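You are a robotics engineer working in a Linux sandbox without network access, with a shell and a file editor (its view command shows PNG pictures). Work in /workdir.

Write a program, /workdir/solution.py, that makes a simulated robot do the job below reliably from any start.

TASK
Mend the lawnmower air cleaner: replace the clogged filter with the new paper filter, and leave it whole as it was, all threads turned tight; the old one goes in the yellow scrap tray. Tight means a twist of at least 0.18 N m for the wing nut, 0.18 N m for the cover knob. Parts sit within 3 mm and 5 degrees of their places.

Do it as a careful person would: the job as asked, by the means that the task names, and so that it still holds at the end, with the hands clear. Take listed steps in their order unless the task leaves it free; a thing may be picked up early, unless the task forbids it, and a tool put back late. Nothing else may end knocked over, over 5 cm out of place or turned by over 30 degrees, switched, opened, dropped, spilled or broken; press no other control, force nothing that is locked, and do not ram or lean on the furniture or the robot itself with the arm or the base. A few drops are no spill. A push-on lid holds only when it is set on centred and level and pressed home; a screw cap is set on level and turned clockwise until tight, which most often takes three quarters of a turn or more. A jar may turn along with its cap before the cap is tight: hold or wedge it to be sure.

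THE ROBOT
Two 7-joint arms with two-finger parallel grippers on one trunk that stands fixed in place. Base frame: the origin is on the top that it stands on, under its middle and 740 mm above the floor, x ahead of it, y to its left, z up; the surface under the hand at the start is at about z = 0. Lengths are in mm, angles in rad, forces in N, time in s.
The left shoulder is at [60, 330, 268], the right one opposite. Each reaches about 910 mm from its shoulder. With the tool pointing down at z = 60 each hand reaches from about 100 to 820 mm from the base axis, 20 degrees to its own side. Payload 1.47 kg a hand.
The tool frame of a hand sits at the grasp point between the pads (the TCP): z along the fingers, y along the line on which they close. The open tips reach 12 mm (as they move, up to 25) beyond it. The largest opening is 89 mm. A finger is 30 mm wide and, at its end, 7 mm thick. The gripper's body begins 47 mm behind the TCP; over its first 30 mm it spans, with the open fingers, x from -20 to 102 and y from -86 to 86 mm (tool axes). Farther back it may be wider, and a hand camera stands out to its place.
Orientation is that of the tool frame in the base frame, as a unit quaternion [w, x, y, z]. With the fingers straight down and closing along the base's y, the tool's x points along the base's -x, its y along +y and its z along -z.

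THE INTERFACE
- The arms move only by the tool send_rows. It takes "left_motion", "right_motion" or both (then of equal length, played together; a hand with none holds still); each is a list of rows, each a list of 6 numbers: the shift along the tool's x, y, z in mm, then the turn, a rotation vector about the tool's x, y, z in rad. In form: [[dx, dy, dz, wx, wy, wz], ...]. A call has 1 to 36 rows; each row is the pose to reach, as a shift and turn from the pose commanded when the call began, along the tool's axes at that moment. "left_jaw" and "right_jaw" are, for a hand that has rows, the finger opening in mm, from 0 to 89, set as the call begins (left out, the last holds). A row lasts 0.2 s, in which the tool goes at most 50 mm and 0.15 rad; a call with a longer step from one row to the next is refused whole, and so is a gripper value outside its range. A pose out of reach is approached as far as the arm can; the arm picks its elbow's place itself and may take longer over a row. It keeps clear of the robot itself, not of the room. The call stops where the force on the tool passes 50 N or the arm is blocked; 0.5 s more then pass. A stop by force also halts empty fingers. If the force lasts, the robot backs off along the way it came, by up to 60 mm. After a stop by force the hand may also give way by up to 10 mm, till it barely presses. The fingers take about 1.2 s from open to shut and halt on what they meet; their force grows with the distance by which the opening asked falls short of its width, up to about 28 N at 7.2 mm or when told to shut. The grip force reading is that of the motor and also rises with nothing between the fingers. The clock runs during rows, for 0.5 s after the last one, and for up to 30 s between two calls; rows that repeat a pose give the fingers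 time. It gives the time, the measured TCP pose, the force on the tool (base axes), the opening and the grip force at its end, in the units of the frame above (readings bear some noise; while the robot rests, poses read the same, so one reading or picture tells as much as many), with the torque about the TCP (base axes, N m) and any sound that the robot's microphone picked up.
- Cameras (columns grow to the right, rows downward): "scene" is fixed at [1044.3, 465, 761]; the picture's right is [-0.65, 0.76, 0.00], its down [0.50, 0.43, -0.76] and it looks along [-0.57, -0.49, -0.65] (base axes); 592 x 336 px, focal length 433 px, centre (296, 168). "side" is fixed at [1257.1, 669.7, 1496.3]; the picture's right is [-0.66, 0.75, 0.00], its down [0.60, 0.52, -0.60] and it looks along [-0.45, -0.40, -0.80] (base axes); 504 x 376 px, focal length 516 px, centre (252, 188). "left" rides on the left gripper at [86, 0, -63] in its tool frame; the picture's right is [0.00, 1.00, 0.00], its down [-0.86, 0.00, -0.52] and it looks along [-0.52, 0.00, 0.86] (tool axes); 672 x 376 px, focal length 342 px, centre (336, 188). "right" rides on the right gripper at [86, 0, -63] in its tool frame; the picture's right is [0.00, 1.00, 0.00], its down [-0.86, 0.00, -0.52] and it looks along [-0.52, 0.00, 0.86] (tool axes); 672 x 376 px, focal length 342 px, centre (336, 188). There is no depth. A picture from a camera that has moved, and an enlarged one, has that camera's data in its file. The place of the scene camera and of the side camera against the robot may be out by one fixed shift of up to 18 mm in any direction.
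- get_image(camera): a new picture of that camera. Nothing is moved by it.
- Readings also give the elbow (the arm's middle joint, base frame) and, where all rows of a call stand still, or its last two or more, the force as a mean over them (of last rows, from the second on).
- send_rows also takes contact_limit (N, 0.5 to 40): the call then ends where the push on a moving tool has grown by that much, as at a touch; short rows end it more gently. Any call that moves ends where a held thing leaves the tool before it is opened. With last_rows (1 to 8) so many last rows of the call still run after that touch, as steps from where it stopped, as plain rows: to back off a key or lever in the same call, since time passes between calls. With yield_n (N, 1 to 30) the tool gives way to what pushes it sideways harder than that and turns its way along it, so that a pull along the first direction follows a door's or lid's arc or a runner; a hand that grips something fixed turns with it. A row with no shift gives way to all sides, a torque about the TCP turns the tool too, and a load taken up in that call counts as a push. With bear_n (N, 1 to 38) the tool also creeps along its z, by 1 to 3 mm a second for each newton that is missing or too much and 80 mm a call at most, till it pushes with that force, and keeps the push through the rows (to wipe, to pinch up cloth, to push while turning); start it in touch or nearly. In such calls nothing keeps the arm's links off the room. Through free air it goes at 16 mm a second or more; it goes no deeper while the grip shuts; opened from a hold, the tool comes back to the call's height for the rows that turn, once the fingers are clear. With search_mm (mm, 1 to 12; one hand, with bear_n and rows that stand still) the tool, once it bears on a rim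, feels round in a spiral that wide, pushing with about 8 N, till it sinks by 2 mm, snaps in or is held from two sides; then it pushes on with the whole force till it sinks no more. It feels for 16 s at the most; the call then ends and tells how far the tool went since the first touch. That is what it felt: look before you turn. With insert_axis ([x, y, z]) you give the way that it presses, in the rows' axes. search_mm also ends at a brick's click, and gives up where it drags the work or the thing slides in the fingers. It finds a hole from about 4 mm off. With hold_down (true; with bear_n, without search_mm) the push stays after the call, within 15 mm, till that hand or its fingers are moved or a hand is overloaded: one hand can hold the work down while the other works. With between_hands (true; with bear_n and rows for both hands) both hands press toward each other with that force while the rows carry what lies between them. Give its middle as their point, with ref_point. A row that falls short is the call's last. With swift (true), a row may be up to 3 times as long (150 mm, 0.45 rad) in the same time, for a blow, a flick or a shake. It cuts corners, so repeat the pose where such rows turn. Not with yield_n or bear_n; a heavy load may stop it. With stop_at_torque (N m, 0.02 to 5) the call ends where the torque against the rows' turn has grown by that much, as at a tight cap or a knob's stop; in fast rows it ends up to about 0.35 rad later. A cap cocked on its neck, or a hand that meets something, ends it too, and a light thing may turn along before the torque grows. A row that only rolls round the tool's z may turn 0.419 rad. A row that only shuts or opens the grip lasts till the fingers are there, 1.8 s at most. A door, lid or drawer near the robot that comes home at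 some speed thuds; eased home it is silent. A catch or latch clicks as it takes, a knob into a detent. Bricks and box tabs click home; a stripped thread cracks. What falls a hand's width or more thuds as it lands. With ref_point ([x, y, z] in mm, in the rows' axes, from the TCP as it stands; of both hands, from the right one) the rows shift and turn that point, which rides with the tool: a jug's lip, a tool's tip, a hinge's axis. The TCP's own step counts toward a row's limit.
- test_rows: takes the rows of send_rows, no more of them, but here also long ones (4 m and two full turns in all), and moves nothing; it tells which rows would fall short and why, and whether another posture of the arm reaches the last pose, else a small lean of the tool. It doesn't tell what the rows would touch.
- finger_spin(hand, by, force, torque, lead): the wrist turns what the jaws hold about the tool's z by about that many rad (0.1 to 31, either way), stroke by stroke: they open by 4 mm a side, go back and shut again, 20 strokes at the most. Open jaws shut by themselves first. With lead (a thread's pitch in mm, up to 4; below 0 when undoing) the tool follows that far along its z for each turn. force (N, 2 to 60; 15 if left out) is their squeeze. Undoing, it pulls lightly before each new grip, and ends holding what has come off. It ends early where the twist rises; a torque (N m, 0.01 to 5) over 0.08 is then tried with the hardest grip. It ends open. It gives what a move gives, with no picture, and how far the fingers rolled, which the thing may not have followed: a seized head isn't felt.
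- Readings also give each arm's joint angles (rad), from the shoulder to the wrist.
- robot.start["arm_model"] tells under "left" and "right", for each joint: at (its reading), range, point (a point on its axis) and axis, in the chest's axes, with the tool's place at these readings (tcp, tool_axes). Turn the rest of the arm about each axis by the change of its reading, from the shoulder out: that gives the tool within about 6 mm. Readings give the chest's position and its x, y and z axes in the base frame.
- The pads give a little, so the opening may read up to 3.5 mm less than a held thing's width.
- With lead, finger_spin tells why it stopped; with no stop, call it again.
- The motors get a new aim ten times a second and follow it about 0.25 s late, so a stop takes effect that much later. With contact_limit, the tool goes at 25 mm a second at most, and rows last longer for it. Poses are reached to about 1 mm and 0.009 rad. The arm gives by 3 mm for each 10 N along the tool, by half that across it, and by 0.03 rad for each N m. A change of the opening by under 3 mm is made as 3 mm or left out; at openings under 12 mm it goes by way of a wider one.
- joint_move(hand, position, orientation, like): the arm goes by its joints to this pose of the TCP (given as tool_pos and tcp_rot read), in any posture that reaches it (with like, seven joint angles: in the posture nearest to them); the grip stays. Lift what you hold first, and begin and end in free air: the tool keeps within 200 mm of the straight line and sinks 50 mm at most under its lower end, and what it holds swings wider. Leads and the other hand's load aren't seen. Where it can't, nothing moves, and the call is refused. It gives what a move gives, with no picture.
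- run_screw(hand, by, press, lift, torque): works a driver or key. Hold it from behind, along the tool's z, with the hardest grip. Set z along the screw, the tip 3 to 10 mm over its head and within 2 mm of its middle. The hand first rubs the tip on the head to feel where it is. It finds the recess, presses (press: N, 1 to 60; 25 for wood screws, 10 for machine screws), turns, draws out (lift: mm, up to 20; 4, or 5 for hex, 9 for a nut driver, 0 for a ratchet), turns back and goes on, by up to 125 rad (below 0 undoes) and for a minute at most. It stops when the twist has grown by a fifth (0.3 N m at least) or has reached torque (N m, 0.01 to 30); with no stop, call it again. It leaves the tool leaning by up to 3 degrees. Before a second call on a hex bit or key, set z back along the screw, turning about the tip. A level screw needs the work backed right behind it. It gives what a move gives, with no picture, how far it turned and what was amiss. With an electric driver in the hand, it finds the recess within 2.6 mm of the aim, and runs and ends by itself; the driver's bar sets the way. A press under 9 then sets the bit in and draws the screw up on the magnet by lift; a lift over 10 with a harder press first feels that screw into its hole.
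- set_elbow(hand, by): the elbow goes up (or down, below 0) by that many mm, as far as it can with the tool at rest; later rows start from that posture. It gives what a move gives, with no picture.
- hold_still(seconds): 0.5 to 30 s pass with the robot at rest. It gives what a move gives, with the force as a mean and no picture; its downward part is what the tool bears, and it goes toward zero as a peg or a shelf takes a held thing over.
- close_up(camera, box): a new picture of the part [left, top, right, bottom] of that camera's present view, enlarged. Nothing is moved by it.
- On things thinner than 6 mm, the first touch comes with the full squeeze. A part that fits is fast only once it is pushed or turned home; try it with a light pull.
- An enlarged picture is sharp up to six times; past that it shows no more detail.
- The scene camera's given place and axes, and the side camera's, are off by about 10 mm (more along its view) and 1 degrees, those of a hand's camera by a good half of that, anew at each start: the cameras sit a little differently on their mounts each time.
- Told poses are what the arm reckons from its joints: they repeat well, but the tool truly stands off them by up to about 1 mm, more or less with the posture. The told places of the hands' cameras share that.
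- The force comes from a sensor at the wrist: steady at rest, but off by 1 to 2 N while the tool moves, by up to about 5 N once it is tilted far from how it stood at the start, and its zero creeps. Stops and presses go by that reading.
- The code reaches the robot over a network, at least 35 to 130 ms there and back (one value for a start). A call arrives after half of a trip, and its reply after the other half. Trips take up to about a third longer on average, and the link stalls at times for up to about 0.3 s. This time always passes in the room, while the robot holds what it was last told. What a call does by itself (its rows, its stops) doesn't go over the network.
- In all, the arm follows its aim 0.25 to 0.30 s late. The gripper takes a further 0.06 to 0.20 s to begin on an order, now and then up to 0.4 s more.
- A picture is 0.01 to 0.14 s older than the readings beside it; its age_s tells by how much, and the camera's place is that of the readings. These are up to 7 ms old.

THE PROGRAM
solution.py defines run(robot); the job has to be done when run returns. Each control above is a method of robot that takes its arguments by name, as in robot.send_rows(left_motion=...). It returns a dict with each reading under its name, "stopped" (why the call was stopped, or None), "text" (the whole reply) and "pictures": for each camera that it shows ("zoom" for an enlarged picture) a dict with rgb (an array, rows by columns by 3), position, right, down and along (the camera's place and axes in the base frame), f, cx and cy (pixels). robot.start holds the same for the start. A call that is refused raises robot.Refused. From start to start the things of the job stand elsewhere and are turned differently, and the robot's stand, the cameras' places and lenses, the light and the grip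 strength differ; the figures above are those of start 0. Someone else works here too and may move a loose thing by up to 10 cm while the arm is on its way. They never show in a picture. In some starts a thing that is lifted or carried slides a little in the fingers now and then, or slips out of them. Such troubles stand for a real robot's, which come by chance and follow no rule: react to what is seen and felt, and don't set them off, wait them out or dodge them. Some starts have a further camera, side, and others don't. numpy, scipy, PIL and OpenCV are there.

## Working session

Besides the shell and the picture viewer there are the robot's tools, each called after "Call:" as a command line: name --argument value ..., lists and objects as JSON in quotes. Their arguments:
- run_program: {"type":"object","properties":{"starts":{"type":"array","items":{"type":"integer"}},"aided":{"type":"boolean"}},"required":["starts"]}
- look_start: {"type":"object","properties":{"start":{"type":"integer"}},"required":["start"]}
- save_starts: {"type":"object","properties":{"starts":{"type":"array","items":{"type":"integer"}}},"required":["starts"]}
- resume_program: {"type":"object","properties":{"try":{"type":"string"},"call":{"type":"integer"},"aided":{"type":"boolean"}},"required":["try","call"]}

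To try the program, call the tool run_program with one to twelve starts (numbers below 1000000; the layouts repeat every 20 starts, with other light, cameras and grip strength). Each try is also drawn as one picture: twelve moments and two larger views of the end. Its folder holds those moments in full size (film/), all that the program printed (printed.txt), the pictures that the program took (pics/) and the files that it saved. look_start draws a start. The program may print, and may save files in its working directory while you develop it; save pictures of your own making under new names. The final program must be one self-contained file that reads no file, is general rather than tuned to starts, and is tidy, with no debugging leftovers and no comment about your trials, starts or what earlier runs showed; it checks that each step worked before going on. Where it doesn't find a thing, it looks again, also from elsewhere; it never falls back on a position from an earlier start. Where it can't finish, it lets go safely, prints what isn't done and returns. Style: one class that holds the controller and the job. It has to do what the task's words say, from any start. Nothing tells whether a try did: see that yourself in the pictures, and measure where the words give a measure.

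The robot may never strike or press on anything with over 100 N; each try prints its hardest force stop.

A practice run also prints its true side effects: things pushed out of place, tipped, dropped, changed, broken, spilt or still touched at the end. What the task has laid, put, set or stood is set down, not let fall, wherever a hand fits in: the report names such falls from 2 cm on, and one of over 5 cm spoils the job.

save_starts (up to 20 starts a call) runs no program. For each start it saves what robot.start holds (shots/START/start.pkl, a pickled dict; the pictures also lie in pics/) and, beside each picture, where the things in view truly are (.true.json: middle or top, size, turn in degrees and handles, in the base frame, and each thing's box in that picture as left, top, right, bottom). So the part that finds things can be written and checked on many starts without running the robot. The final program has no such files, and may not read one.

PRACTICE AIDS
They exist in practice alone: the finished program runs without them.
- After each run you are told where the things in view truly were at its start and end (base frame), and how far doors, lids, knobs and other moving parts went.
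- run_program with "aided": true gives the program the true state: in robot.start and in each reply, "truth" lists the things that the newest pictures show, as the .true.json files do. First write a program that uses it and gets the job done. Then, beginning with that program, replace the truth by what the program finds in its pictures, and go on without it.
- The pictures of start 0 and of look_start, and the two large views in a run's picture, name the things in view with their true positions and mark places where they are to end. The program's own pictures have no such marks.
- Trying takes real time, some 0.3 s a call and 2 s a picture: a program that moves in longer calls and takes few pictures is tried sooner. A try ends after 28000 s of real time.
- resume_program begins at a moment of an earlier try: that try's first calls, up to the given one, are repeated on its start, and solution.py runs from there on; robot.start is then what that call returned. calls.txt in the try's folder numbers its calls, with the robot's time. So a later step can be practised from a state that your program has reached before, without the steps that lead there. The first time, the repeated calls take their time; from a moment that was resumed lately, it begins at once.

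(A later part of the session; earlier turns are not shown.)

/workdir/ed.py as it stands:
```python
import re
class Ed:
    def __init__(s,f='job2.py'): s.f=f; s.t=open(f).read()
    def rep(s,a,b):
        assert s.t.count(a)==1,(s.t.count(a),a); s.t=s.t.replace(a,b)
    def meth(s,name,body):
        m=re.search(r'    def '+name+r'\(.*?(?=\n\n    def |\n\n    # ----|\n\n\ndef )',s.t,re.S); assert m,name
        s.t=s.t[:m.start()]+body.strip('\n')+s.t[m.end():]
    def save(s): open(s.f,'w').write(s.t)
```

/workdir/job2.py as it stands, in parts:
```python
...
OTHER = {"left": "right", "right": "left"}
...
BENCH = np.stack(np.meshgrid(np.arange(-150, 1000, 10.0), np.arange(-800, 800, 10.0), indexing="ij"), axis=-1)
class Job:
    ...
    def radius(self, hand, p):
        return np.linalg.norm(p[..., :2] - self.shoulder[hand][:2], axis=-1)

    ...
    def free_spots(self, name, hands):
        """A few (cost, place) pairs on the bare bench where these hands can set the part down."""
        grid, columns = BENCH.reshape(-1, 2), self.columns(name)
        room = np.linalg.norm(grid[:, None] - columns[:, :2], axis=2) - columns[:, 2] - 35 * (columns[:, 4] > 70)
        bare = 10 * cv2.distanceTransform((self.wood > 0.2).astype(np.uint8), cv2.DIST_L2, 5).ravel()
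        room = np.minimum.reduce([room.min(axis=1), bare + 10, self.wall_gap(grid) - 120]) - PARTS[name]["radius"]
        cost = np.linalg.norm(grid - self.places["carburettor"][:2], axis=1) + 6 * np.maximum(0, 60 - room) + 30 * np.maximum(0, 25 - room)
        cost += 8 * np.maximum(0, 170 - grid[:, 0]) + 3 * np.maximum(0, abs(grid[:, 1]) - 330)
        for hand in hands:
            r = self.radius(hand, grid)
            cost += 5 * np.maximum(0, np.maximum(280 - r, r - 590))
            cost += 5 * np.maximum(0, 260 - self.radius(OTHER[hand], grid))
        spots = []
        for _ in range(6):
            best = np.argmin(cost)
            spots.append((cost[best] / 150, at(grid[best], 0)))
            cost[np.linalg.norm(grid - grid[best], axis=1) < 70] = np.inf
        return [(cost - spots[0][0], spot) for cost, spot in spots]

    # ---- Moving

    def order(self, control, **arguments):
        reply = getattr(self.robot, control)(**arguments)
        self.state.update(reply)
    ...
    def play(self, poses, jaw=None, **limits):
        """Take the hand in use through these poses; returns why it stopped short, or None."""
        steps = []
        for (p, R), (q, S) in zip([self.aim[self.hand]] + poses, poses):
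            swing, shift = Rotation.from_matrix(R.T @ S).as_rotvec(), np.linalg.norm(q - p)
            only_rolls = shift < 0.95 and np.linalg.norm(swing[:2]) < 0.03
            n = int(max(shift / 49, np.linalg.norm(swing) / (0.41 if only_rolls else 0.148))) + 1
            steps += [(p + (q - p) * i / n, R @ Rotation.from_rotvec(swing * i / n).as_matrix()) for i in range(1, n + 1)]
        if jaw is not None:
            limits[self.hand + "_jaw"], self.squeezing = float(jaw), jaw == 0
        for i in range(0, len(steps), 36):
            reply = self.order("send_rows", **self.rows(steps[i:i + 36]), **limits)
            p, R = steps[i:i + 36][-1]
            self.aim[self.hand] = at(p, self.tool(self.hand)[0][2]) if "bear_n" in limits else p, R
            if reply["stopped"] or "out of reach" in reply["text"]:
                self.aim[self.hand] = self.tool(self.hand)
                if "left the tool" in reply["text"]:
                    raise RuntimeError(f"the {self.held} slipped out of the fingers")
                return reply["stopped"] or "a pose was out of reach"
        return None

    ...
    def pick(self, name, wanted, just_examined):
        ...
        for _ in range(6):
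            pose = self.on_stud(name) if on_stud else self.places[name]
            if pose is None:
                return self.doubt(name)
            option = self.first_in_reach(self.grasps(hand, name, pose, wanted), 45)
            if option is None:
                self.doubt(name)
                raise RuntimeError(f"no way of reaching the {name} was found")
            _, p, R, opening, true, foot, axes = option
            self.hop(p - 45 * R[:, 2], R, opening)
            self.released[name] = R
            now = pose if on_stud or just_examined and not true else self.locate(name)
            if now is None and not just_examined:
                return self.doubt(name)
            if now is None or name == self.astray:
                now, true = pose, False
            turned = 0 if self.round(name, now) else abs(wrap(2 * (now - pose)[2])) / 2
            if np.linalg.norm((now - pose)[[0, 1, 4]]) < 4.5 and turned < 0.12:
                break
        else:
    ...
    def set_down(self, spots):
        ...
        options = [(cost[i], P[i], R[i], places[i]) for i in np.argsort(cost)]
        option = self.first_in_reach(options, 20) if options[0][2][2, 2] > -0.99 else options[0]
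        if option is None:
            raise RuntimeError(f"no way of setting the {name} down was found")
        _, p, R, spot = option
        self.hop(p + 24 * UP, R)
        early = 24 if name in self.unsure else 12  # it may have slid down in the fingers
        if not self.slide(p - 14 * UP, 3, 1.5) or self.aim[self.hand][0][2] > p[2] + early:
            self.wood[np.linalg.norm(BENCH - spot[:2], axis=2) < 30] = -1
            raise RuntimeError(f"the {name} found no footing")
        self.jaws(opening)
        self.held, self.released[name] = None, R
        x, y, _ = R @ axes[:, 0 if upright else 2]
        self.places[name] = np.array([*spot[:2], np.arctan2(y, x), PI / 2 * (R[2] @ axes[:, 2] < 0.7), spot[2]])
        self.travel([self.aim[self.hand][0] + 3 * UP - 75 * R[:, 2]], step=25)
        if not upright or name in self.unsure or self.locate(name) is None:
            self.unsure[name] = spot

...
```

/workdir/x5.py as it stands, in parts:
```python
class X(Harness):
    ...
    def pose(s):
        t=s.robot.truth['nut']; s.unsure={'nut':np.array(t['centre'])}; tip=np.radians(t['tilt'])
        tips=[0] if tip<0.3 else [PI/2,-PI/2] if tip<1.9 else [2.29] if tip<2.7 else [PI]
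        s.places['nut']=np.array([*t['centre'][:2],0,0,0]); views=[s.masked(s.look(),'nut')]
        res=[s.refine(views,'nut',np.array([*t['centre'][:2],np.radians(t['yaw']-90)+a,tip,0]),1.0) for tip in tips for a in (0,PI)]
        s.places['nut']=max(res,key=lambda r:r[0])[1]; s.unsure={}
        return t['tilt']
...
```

```bash
cd /workdir && grep -c leant runs/059*/trace.txt; head -4 runs/059_start305/trace.txt | cut -c1-250; grep -v "test_rows\|NOTE\|get_image" runs/059_start308/trace.txt | sed 's/elb \[[^]]*\]//; s/ Tz [^ ]* / /; s/send_rows //; s/F \[[^]]*\]//' | awk '$1>=176 && $1<=450 || /TROUBLE/' | cut -c1-200 | grep -v "look_around" | head -130
```

```text
runs/059_start305/trace.txt:0
runs/059_start308/trace.txt:0
STEP survey ()
1 2.1 send_rows l survey [372.  121.8 401.7] lean 0.0 q [ 0.1  1.6 -0.1] elb [ 14. 334. 562.] F [-0.1, -0.2, -0.3] Tz 0.0 w 88.7 None   
2 4.2 send_rows r survey [ 428.8 -275.   380.8] lean 0.0 q [0.2 1.6 0.3] elb [   9. -281.  557.] F [-0.1, -0.1, 0.1] Tz 0.01 w 88.7 None   
3 8.3 send_rows l survey/travel [270.1 250.  430.5] lean 0.0 q [0.2 1.9 1.6] elb [-112.  278.  505.] F [-0.3, -0.1, -0.1] Tz 0.0 w 88.7 None   
176 405.9 l fit/fetch/set_down/jaws [ 278.7 -188.3   52.1] lean 0.3 q [-0.4  0.3  0.8]   w 78.0 new filter  in-hand [-4.  0. 26.] tilt 0 yaw -130.0  
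177 407.6 l fit/fetch/set_down/travel [ 262.1 -172.1  126.5] lean 0.3 q [-0.3  0.5  0.7]   w 78.0 None   
180 409.3 l fetch/pick/hop/travel [ 268.6 -179.3   96.1] lean 0.3 q [-0.4  0.4  0.7]   w 74.8 None   
182 410.4 l fit/fetch/pick/travel [ 268.5 -179.    96. ] lean 0.3 q [-0.4  0.4  0.7]   w 74.8 None   
183 414.2 l fit/fetch/pick/slide [ 277.9 -187.6   52.3] lean 0.3 q [-0.4  0.3  0.8]   w 74.8 None   
184 416.2 l fetch/pick/shut/jaws [ 278.1 -187.8   52.5] lean 0.3 q [-0.4  0.3  0.8]   w 55.6 None   
185 417.4 l pick/lift/<genexpr>/slide [ 276.3 -185.6   62.2] lean 0.3 q [-0.4  0.4  0.8]   w 55.6 new filter  in-hand [-4.  1. 26.] tilt 0 yaw -130.0  
186 418.9 l fetch/pick/lift/travel [ 269.1 -177.6   95.5] lean 0.3 q [-0.4  0.4  0.7]   w 20.1 new filter  in-hand [-6.  6. 71.] tilt 0 yaw -125.0 stopped in row 4 (left hand): the held thing left the
TROUBLE the new filter slipped out of the fingers
187 419.7 l recover/recover/jaws [ 269.  -177.7   95.5] lean 0.3 q [-0.4  0.4  0.7]   w 0.0 new filter  in-hand [-6.  6. 71.] tilt 0 yaw -125.0  
188 424.3 hold_still l recover/recover [ 269.  -177.7   95.4] lean 0.3 q [-0.4  0.4  0.7]   w 0.0 new filter  in-hand [-6.  6. 71.] tilt 0 yaw -125.0  
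189 427.3 l recover/recover [ 256.5 -164.7  152.5] lean 0.3 q [-0.3  0.6  0.6]   w 0.0 None   
190 428.9 l recover/recover/jaws [ 256.5 -164.7  152.5] lean 0.3 q [-0.3  0.6  0.6]   w 45.6 None   
192 432.4 l view_carburettor/look_at_stud/hop/travel [328.7   4.4 227.7] lean 0.0 q [0.  1.1 0. ]   w 45.6 None   
194 437.7 l use/stow/hop/travel [388.7 667.1 399.8] lean 0.0 q [ 0.   1.6 -0. ]   w 88.7 None   
210 459.0 r use/stow/hop/travel [ 316.4 -187.2  399.7] lean 0.0 q [0.1 1.7 0.2]   w 88.7 None   
211 460.2 r use/stow/hop/travel [ 373.4 -198.1  399.5] lean 0.0 q [0.1 1.6 0.4]   w 88.7 None   
213 467.4 l fetch/pick/hop/travel [ 260.3 -184.3   96.9] lean 0.3 q [-0.3  0.4  0.7]   w 76.0 None   
215 468.4 l fit/fetch/pick/travel [ 261.6 -180.8   95.9] lean 0.3 q [-0.3  0.4  0.7]   w 76.0 None   
216 472.3 l fit/fetch/pick/slide [ 271.6 -190.5   53.1] lean 0.3 q [-0.4  0.3  0.7]   w 76.0 None   
217 474.3 l fetch/pick/shut/jaws [ 271.6 -190.5   53.1] lean 0.3 q [-0.4  0.3  0.7]   w 54.7 None   
218 475.3 l pick/lift/<genexpr>/slide [ 269.3 -188.4   62.3] lean 0.3 q [-0.4  0.4  0.7]   w 54.7 new filter  in-hand [-4.  0. 27.] tilt 0 yaw -125.0  
219 476.8 l fetch/pick/lift/travel [ 262.5 -181.1   95.6] lean 0.3 q [-0.3  0.4  0.7]   w 54.7 new filter  in-hand [-4. -1. 28.] tilt 0 yaw -125.0  
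221 478.1 l fetch/set_down/hop/travel [ 277.4 -187.8   77.4] lean 0.3 q [-0.3  0.4  0.7]   w 54.7 new filter  in-hand [-4. -0. 28.] tilt 1 yaw -124.0  
222 482.6 l fit/fetch/set_down/slide [ 277.5 -188.    53.5] lean 0.3 q [-0.4  0.3  0.7]   w 54.7 new filter  in-hand [-4. -0. 28.] tilt 1 yaw -124.0 stopped in row 20 (left hand): the force on the too
223 483.8 l fit/fetch/set_down/jaws [ 277.4 -186.9   53.6] lean 0.3 q [-0.4  0.3  0.7]   w 78.4 new filter  in-hand [-3.  1. 28.] tilt 0 yaw -124.0  
224 485.5 l fit/fetch/set_down/travel [ 261.6 -171.9  128.7] lean 0.3 q [-0.3  0.5  0.7]   w 78.4 None   
227 487.8 l fetch/pick/hop/travel [ 267.6 -178.    95.1] lean 0.3 q [-0.3  0.4  0.7]   w 75.1 None   
229 488.8 l fit/fetch/pick/travel [ 267.7 -178.1   95.2] lean 0.3 q [-0.3  0.4  0.7]   w 75.1 None   
230 492.5 l fit/fetch/pick/slide [ 277.7 -187.9   52.8] lean 0.3 q [-0.4  0.3  0.7]   w 75.1 None   
231 494.5 l fetch/pick/shut/jaws [ 277.8 -187.8   52.7] lean 0.3 q [-0.4  0.3  0.7]   w 54.7 None   
232 495.8 l pick/lift/<genexpr>/slide [ 275.6 -186.1   62.1] lean 0.3 q [-0.4  0.4  0.7]   w 54.7 new filter  in-hand [-4. -0. 27.] tilt 0 yaw -124.0  
233 497.2 l fetch/pick/lift/travel [ 268.1 -178.7   95.9] lean 0.3 q [-0.3  0.4  0.7]   w 54.7 new filter  in-hand [-4.  0. 27.] tilt 0 yaw -124.0  
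235 498.5 l fetch/set_down/hop/travel [ 277.6 -187.5   76.4] lean 0.3 q [-0.3  0.4  0.7]   w 54.7 new filter  in-hand [-3.  0. 27.] tilt 0 yaw -124.0  
236 503.1 l fit/fetch/set_down/slide [ 277.7 -188.7   52.5] lean 0.3 q [-0.4  0.3  0.7]   w 54.7 new filter  in-hand [-3. -0. 27.] tilt 0 yaw -124.0 stopped in row 20 (left hand): the force on the too
237 504.5 l fit/fetch/set_down/jaws [ 277.8 -187.7   52.6] lean 0.3 q [-0.4  0.3  0.7]   w 78.0 new filter  in-hand [-3.  0. 27.] tilt 0 yaw -124.0  
238 506.2 l fit/fetch/set_down/travel [ 261.9 -172.3  127.1] lean 0.3 q [-0.3  0.5  0.7]   w 78.0 None   
241 508.1 l fetch/pick/hop/travel [ 267.8 -179.1   95.3] lean 0.3 q [-0.3  0.4  0.7]   w 75.1 None   
243 509.1 l fit/fetch/pick/travel [ 267.9 -179.2   95.7] lean 0.3 q [-0.3  0.4  0.7]   w 75.1 None   
244 513.0 l fit/fetch/pick/slide [ 277.6 -188.1   52.7] lean 0.3 q [-0.4  0.3  0.8]   w 75.1 None   
245 515.1 l fetch/pick/shut/jaws [ 277.5 -188.1   52.7] lean 0.3 q [-0.4  0.3  0.8]   w 54.7 None   
246 516.2 l pick/lift/<genexpr>/slide [ 275.6 -185.5   62.6] lean 0.3 q [-0.4  0.4  0.7]   w 54.7 new filter  in-hand [-4. -1. 27.] tilt 0 yaw -124.0  
247 517.6 l fetch/pick/lift/travel [ 268.7 -178.5   95.9] lean 0.3 q [-0.3  0.4  0.7]   w 54.7 new filter  in-hand [-4. -1. 27.] tilt 0 yaw -124.0  
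249 519.0 l fetch/set_down/hop/travel [ 277.2 -187.5   76.9] lean 0.3 q [-0.4  0.4  0.7]   w 54.7 new filter  in-hand [-4.  0. 27.] tilt 0 yaw -124.0  
250 523.5 l fit/fetch/set_down/slide [ 277.8 -188.2   52.8] lean 0.3 q [-0.4  0.3  0.8]   w 54.7 new filter  in-hand [-4. -0. 27.] tilt 0 yaw -124.0 stopped in row 20 (left hand): the force on the too
251 524.9 l fit/fetch/set_down/jaws [ 277.9 -187.    52.7] lean 0.3 q [-0.4  0.3  0.8]   w 78.4 new filter  in-hand [-4. -0. 27.] tilt 0 yaw -124.0  
252 526.5 l fit/fetch/set_down/travel [ 262.1 -171.   127.7] lean 0.3 q [-0.3  0.5  0.7]   w 78.4 None   
255 528.6 l fetch/pick/hop/travel [ 270.7 -176.    96.3] lean 0.3 q [-0.2  0.4  0.4]   w 75.1 None   
257 529.7 l fit/fetch/pick/travel [ 270.2 -174.9   95.5] lean 0.3 q [-0.2  0.4  0.4]   w 75.1 None   
258 533.5 l fit/fetch/pick/slide [ 278.1 -186.2   52.1] lean 0.3 q [-0.3  0.3  0.4]   w 75.1 None   
259 535.5 l fetch/pick/shut/jaws [ 278.  -186.3   52. ] lean 0.3 q [-0.3  0.3  0.4]   w 55.6 None   
260 536.8 l pick/lift/<genexpr>/slide [ 276.3 -184.    61.6] lean 0.3 q [-0.3  0.3  0.4]   w 55.6 new filter  in-hand [-3. -0. 26.] tilt 0 yaw -124.0  
261 538.2 l fetch/pick/lift/travel [ 271.  -174.9   94.8] lean 0.3 q [-0.3  0.4  0.4]   w 55.6 new filter  in-hand [-3.  1. 26.] tilt 0 yaw -124.0  
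263 540.0 l fetch/set_down/hop/travel [ 276.9 -187.1   76.1] lean 0.3 q [-0.4  0.4  0.7]   w 55.6 new filter  in-hand [-4. -0. 26.] tilt 0 yaw -113.0  
264 544.4 l fit/fetch/set_down/slide [ 277.2 -187.9   52.2] lean 0.3 q [-0.4  0.3  0.7]   w 55.6 new filter  in-hand [-3. -0. 26.] tilt 0 yaw -113.0 stopped in row 19 (left hand): the force on the too
265 545.7 l fit/fetch/set_down/jaws [ 277.2 -187.9   52.2] lean 0.3 q [-0.4  0.3  0.7]   w 77.5 new filter  in-hand [-3. -0. 26.] tilt 0 yaw -113.0  
266 547.3 l fit/fetch/set_down/travel [ 261.6 -171.7  126.5] lean 0.3 q [-0.3  0.5  0.7]   w 77.5 None   
269 550.4 l fetch/pick/hop/travel [ 280.2 -174.4   96.2] lean 0.3 q [ 0.1  0.4 -0.5]   w 77.5 None   
271 551.5 l fit/fetch/pick/travel [ 280.1 -174.2   95.8] lean 0.3 q [ 0.1  0.4 -0.5]   w 77.5 None   
272 555.3 l fit/fetch/pick/slide [ 280.2 -186.9   52.1] lean 0.3 q [ 0.   0.3 -0.5]   w 77.5 None   
273 557.5 l fetch/pick/shut/jaws [ 280.3 -186.9   52.3] lean 0.3 q [ 0.   0.3 -0.5]   w 55.6 None   
274 558.8 l pick/lift/<genexpr>/slide [ 280.1 -184.2   62. ] lean 0.3 q [ 0.   0.3 -0.5]   w 55.6 new filter  in-hand [-3.  0. 27.] tilt 0 yaw -113.0  
275 560.2 l fetch/pick/lift/travel [ 280.6 -173.5   95.2] lean 0.3 q [ 0.1  0.4 -0.5]   w 55.6 new filter  in-hand [-4.  0. 26.] tilt 0 yaw -113.0  
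277 563.0 l fetch/set_down/hop/travel [ 276.9 -187.2   75.5] lean 0.3 q [-0.3  0.4  0.7]   w 55.6 new filter  in-hand [-4. -0. 27.] tilt 1 yaw -68.0  
278 567.4 l fit/fetch/set_down/slide [ 277.1 -187.8   52.6] lean 0.3 q [-0.3  0.3  0.7]   w 55.6 new filter  in-hand [-4.  0. 27.] tilt 1 yaw -68.0 stopped in row 19 (left hand): the force on the tool
279 568.6 l fit/fetch/set_down/jaws [ 277.1 -187.8   52.6] lean 0.3 q [-0.3  0.3  0.7]   w 77.5 new filter  in-hand [-4.  0. 27.] tilt 0 yaw -68.0  
280 570.3 l fit/fetch/set_down/travel [ 261.4 -172.   127.7] lean 0.3 q [-0.3  0.5  0.7]   w 77.5 None   
283 573.4 l fetch/pick/hop/travel [ 279.3 -173.4   96.4] lean 0.3 q [ 0.1  0.4 -0.6]   w 77.5 None   
285 574.5 l fit/fetch/pick/travel [ 279.2 -173.    95.4] lean 0.3 q [ 0.1  0.4 -0.6]   w 77.5 None   
286 578.3 l fit/fetch/pick/slide [ 279.5 -186.7   52.6] lean 0.3 q [ 0.1  0.3 -0.5]   w 77.5 None   
287 580.4 l fetch/pick/shut/jaws [ 279.4 -187.2   52.3] lean 0.3 q [ 0.1  0.3 -0.5]   w 55.6 None   
288 581.6 l pick/lift/<genexpr>/slide [ 279.2 -184.4   61.3] lean 0.3 q [ 0.1  0.3 -0.5]   w 55.3 new filter  in-hand [-7.  0. 35.] tilt 0 yaw -69.0  
289 583.0 l fetch/pick/lift/travel [ 279.7 -173.6   95.4] lean 0.3 q [ 0.1  0.4 -0.6]   w 48.8 new filter  in-hand [-12.  21.  56.] tilt 32 yaw -73.0  
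291 583.7 l fetch/set_down/hop/travel [ 279.8 -173.7   95.5] lean 0.3 q [ 0.1  0.4 -0.6]   w 12.4 new filter  in-hand [-17.  -8.  67.] tilt 0 yaw -70.0 stopped in row 1 (left hand): the held thing lef
TROUBLE the new filter slipped out of the fingers
292 584.5 l recover/recover/jaws [ 279.8 -173.6   95.4] lean 0.3 q [ 0.1  0.4 -0.6]   w 0.0 new filter  in-hand [-17.  -8.  67.] tilt 0 yaw -70.0  
293 589.1 hold_still l recover/recover [ 279.8 -173.7   95.5] lean 0.3 q [ 0.1  0.4 -0.6]   w 0.0 new filter  in-hand [-17.  -8.  67.] tilt 0 yaw -70.0  
294 592.2 l recover/recover [ 279.8 -156.2  152.7] lean 0.3 q [ 0.2  0.5 -0.6]   w 0.0 None   
295 593.8 l recover/recover/jaws [ 279.8 -156.   152.4] lean 0.3 q [ 0.2  0.5 -0.6]   w 46.4 None   
297 598.0 l view_carburettor/look_at_stud/hop/travel [328.7   4.9 228.5] lean 0.0 q [ 0.   1.1 -0. ]   w 46.4 None   
299 603.4 l use/stow/hop/travel [387.8 667.2 399.7] lean 0.0 q [ 0.   1.6 -0. ]   w 88.4 None   
316 628.2 r use/stow/hop/travel [ 327.8 -173.1  399.9] lean 0.0 q [0.1 1.6 0.2]   w 88.7 None   
317 629.5 r use/stow/hop/travel [ 373.4 -198.4  399.8] lean 0.0 q [0.1 1.6 0.4]   w 88.7 None   
319 636.9 l fetch/pick/hop/travel [ 286.4 -162.1   95.8] lean 0.3 q [ 0.3  0.4 -0.7]   w 75.7 None   
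321 638.0 l fit/fetch/pick/travel [ 287.2 -159.7   95.5] lean 0.3 q [ 0.3  0.4 -0.7]   w 75.7 None   
322 641.6 l fit/fetch/pick/slide [ 287.3 -173.3   52.8] lean 0.3 q [ 0.4  0.3 -0.8]   w 75.7 None   
323 643.6 l fetch/pick/shut/jaws [ 287.4 -173.3   52.8] lean 0.3 q [ 0.4  0.3 -0.8]   w 55.3 None   
324 644.6 l pick/lift/<genexpr>/slide [ 287.2 -170.7   62.4] lean 0.3 q [ 0.3  0.3 -0.8]   w 55.3 new filter  in-hand [-4.  0. 26.] tilt 0 yaw -71.0  
325 646.1 l fetch/pick/lift/travel [ 287.5 -159.7   95.8] lean 0.3 q [ 0.3  0.4 -0.7]   w 55.3 new filter  in-hand [-5.  1. 27.] tilt 0 yaw -71.0  
327 648.8 l fetch/set_down/hop/travel [ 277.6 -188.3   77. ] lean 0.3 q [-0.   0.4  0.5]   w 55.3 new filter  in-hand [-5.  0. 27.] tilt 0 yaw -25.0  
328 653.3 l fit/fetch/set_down/slide [ 277.3 -187.7   52.7] lean 0.3 q [0.  0.3 0.4]   w 55.3 new filter  in-hand [-5. -0. 27.] tilt 0 yaw -26.0 stopped in row 19 (left hand): the force on the tool ch
329 654.8 l fit/fetch/set_down/jaws [ 277.3 -187.7   52.7] lean 0.3 q [0.  0.3 0.4]   w 78.4 new filter  in-hand [-5. -0. 27.] tilt 0 yaw -26.0  
330 656.4 l fit/fetch/set_down/travel [ 261.7 -172.1  127.5] lean 0.3 q [-0.1  0.5  0.5]   w 78.4 None   
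333 658.1 l fetch/pick/hop/travel [ 268.2 -177.5   95.3] lean 0.3 q [-0.   0.4  0.5]   w 75.1 None   
335 659.2 l fit/fetch/pick/travel [ 267.3 -177.6   95.5] lean 0.3 q [-0.   0.4  0.5]   w 75.1 None   
336 663.0 l fit/fetch/pick/slide [ 276.8 -187.5   52.4] lean 0.3 q [0.  0.3 0.5]   w 75.1 None   
337 665.0 l fetch/pick/shut/jaws [ 276.8 -187.5   52.6] lean 0.3 q [0.  0.3 0.5]   w 54.7 None   
338 666.1 l pick/lift/<genexpr>/slide [ 274.8 -184.6   61.8] lean 0.3 q [-0.   0.3  0.5]   w 54.7 new filter  in-hand [-3.  0. 27.] tilt 0 yaw -26.0  
339 667.5 l fetch/pick/lift/travel [ 267.8 -177.9   95.5] lean 0.3 q [-0.1  0.4  0.5]   w 54.7 new filter  in-hand [-4. -0. 27.] tilt 0 yaw -26.0  
341 668.9 l fetch/set_down/hop/travel [ 277.3 -187.6   76.7] lean 0.3 q [-0.   0.4  0.5]   w 54.7 new filter  in-hand [-4.  1. 27.] tilt 0 yaw -26.0  
342 673.4 l fit/fetch/set_down/slide [ 277.8 -187.9   52.6] lean 0.3 q [0.  0.3 0.5]   w 54.7 new filter  in-hand [-4. -0. 27.] tilt 0 yaw -26.0 stopped in row 20 (left hand): the force on the tool ch
343 675.0 l fit/fetch/set_down/jaws [ 276.8 -187.8   52.6] lean 0.3 q [0.  0.3 0.5]   w 78.0 new filter  in-hand [-4.  0. 27.] tilt 0 yaw -26.0  
344 676.8 l fit/fetch/set_down/travel [ 261.1 -171.4  127.3] lean 0.3 q [-0.1  0.5  0.5]   w 78.0 None   
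347 678.5 l fetch/pick/hop/travel [ 266.9 -178.2   95.8] lean 0.3 q [-0.1  0.4  0.5]   w 75.1 None   
349 679.6 l fit/fetch/pick/travel [ 266.8 -177.9   95.4] lean 0.3 q [-0.1  0.4  0.5]   w 75.1 None   
350 683.4 l fit/fetch/pick/slide [ 276.6 -188.2   52.9] lean 0.3 q [-0.   0.3  0.5]   w 75.1 None   
351 685.4 l fetch/pick/shut/jaws [ 276.4 -188.    52.6] lean 0.3 q [-0.   0.3  0.5]   w 54.7 None   
352 686.5 l pick/lift/<genexpr>/slide [ 274.9 -185.9   61.7] lean 0.3 q [-0.   0.3  0.5]   w 54.7 new filter  in-hand [-4. -0. 27.] tilt 0 yaw -26.0  
353 687.9 l fetch/pick/lift/travel [ 267.4 -178.1   95.3] lean 0.3 q [-0.1  0.4  0.5]   w 54.7 new filter  in-hand [-4.  0. 26.] tilt 0 yaw -26.0  
355 689.3 l fetch/set_down/hop/travel [ 277.8 -188.2   76.9] lean 0.3 q [-0.   0.4  0.5]   w 54.7 new filter  in-hand [-4. -0. 27.] tilt 0 yaw -26.0  
356 693.6 l fit/fetch/set_down/slide [ 277.7 -187.8   52.7] lean 0.3 q [-0.   0.3  0.5]   w 54.7 new filter  in-hand [-4. -0. 27.] tilt 0 yaw -26.0 stopped in row 19 (left hand): the force on the tool
357 694.9 l fit/fetch/set_down/jaws [ 277.6 -187.8   52.7] lean 0.3 q [-0.   0.3  0.5]   w 78.0 new filter  in-hand [-3. -0. 27.] tilt 0 yaw -26.0  
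358 696.5 l fit/fetch/set_down/travel [ 261.5 -171.7  126.9] lean 0.3 q [-0.1  0.5  0.5]   w 78.0 None   
361 698.6 l fetch/pick/hop/travel [ 270.7 -175.7   96.3] lean 0.3 q [0.  0.4 0.2]   w 75.1 None   
363 699.6 l fit/fetch/pick/travel [ 270.1 -176.3   95.9] lean 0.3 q [0.  0.4 0.2]   w 75.1 None   
364 703.5 l fit/fetch/pick/slide [ 277.7 -187.3   51.9] lean 0.3 q [0.  0.3 0.2]   w 75.1 None   
365 705.5 l fetch/pick/shut/jaws [ 277.8 -187.3   52.1] lean 0.3 q [0.  0.3 0.2]   w 55.9 None   
366 706.5 l pick/lift/<genexpr>/slide [ 275.8 -184.8   61.4] lean 0.3 q [0.  0.3 0.2]   w 55.9 new filter  in-hand [-4.  0. 26.] tilt 0 yaw -27.0  
367 708.0 l fetch/pick/lift/travel [ 270.2 -176.9   95. ] lean 0.3 q [-0.   0.4  0.2]   w 55.9 new filter  in-hand [-3.  0. 26.] tilt 0 yaw -27.0  
369 709.7 l fetch/set_down/hop/travel [ 278.  -187.1   76.4] lean 0.3 q [0.  0.4 0.4]   w 55.9 new filter  in-hand [-4. -0. 26.] tilt 0 yaw -16.0  
370 714.1 l fit/fetch/set_down/slide [ 277.2 -187.7   52.2] lean 0.3 q [0.  0.3 0.4]   w 55.9 new filter  in-hand [-3. -0. 27.] tilt 0 yaw -16.0 stopped in row 19 (left hand): the force on the tool ch
371 715.3 l fit/fetch/set_down/jaws [ 277.2 -187.7   52.2] lean 0.3 q [0.  0.3 0.4]   w 78.0 new filter  in-hand [-3. -0. 27.] tilt 0 yaw -16.0  
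372 717.0 l fit/fetch/set_down/travel [ 261.7 -171.8  126.6] lean 0.3 q [-0.1  0.5  0.5]   w 78.0 None   
375 718.8 l fetch/pick/hop/travel [ 268.3 -178.2   95.7] lean 0.3 q [-0.1  0.4  0.5]   w 75.1 None   
377 719.8 l fit/fetch/pick/travel [ 268.3 -178.1   96. ] lean 0.3 q [-0.1  0.4  0.5]   w 75.1 None   
378 723.7 l fit/fetch/pick/slide [ 277.6 -187.4   52.8] lean 0.3 q [-0.   0.3  0.5]   w 75.1 None   
379 725.7 l fetch/pick/shut/jaws [ 277.3 -188.1   52.3] lean 0.3 q [-0.   0.3  0.5]   w 55.9 None   
380 726.7 l pick/lift/<genexpr>/slide [ 275.7 -185.8   61.7] lean 0.3 q [-0.   0.3  0.5]   w 55.9 new filter  in-hand [-4. -0. 27.] tilt 0 yaw -16.0  
381 728.2 l fetch/pick/lift/travel [ 267.8 -178.1   95.4] lean 0.3 q [-0.1  0.4  0.5]   w 55.9 new filter  in-hand [-4. -0. 26.] tilt 0 yaw -16.0  
383 729.5 l fetch/set_down/hop/travel [ 277.8 -187.6   76.5] lean 0.3 q [-0.   0.4  0.5]   w 55.9 new filter  in-hand [-3.  0. 27.] tilt 0 yaw -16.0  
```

```bash
cd /workdir && cat > p34.py <<'E'
from ed import Ed
e=Ed()
e.rep('''            cost += 5 * np.maximum(0, 260 - self.radius(OTHER[hand], grid))
''','''            cost += 5 * np.maximum(0, 260 - self.radius(OTHER[hand], grid))
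        cost += 5 * np.maximum(0, 240 - np.linalg.norm(grid - self.aim[OTHER[self.hand]][0][:2], axis=1))
''')
e.rep('''        return [(cost - spots[0][0], spot) for cost, spot in spots]
''','''        return [(cost - spots[0][0], spot) for cost, spot in spots]

    def shun(self, spot):
        """Set nothing down here again."""
        self.wood[np.linalg.norm(BENCH - spot[:2], axis=2) < 30] = -1
''')
e.rep('''            self.wood[np.linalg.norm(BENCH - spot[:2], axis=2) < 30] = -1
            raise''','''            self.shun(spot)
            raise''')
e.rep('''            _, p, R, opening, true, foot, axes = option
''','''            _, p, R, opening, true, foot, axes = option
            if not true and not pose[3]:
                self.shun(pose)
''')
e.save()
E
python p34.py && cat job2.py dbg2.py > solution.py && python -c "import ast;ast.parse(open('solution.py').read())"
# how many set-downs per earlier normal run (loops?)
for r in runs/05[89]_*; do echo $r $(grep -c "set_down/jaws" $r/trace.txt) $(grep -c TROUBLE $r/trace.txt) $(grep "use/stow" $r/trace.txt | grep -v set_elbow | tail -1 | cut -c1-90); done
```

```text
runs/058_start300 4 0 7 24.3 send_rows l use/stow/hop/travel [387.8 667.8 400.2] lean 0.0 q [0. 1.6 2. ] elb [
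runs/058_start301 4 0 7 24.1 send_rows r use/stow/hop/travel [ 388.2 -667.3 399.6] lean 0.0 q [0. 1.6 2. ] elb
runs/058_start302 4 0 7 21.7 send_rows r use/stow/hop/travel [ 373.1 -197.1 400.4] lean 0.0 q [0.1 1.6 1.9] elb
runs/058_start303 8 2 7 24.1 send_rows l use/stow/hop/travel [387.9 667.2 399.1] lean 0.0 q [0. 1.6 2. ] elb [1
runs/058_start305 0 10
runs/058_start306 5 0 191 423.6 send_rows r use/stow/hop/travel [ 521.1 -237.3 400.1] lean 0.0 q [ 0. 1.6 -0.
runs/058_start308 9 5 343 752.3 send_rows r use/stow/hop/travel [ 373.1 -197.4 399.7] lean 0.0 q [-0.1 1.6 0.
runs/058_start309 4 0 7 24.6 send_rows r use/stow/hop/travel [ 387.5 -667.6 400. ] lean 0.0 q [0. 1.6 2. ] elb
runs/058_start311 4 0 7 23.1 send_rows l use/stow/hop/travel [387.4 667.1 401.5] lean 0.0 q [0. 1.6 2. ] elb [
runs/058_start313 5 0 7 25.6 send_rows r use/stow/hop/travel [ 117.8 -665.9 400.6] lean 0.0 q [-0.1 1.6 2.1]
runs/058_start314 5 0 7 24.5 send_rows r use/stow/hop/travel [ 388.8 -667.4 399.9] lean 0.0 q [0. 1.6 2. ] elb
runs/058_start317 4 0 7 24.6 send_rows r use/stow/hop/travel [ 387.6 -667.7 399.1] lean 0.0 q [0. 1.6 2. ] elb
runs/059_start305 4 0 7 20.4 send_rows l use/stow/hop/travel [386.3 667.6 400.7] lean 0.0 q [-0. 1.6 2. ] elb
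runs/059_start308 20 3 317 629.5 send_rows r use/stow/hop/travel [ 373.4 -198.4 399.8] lean 0.0 q [0.1 1.6 0.4]
```

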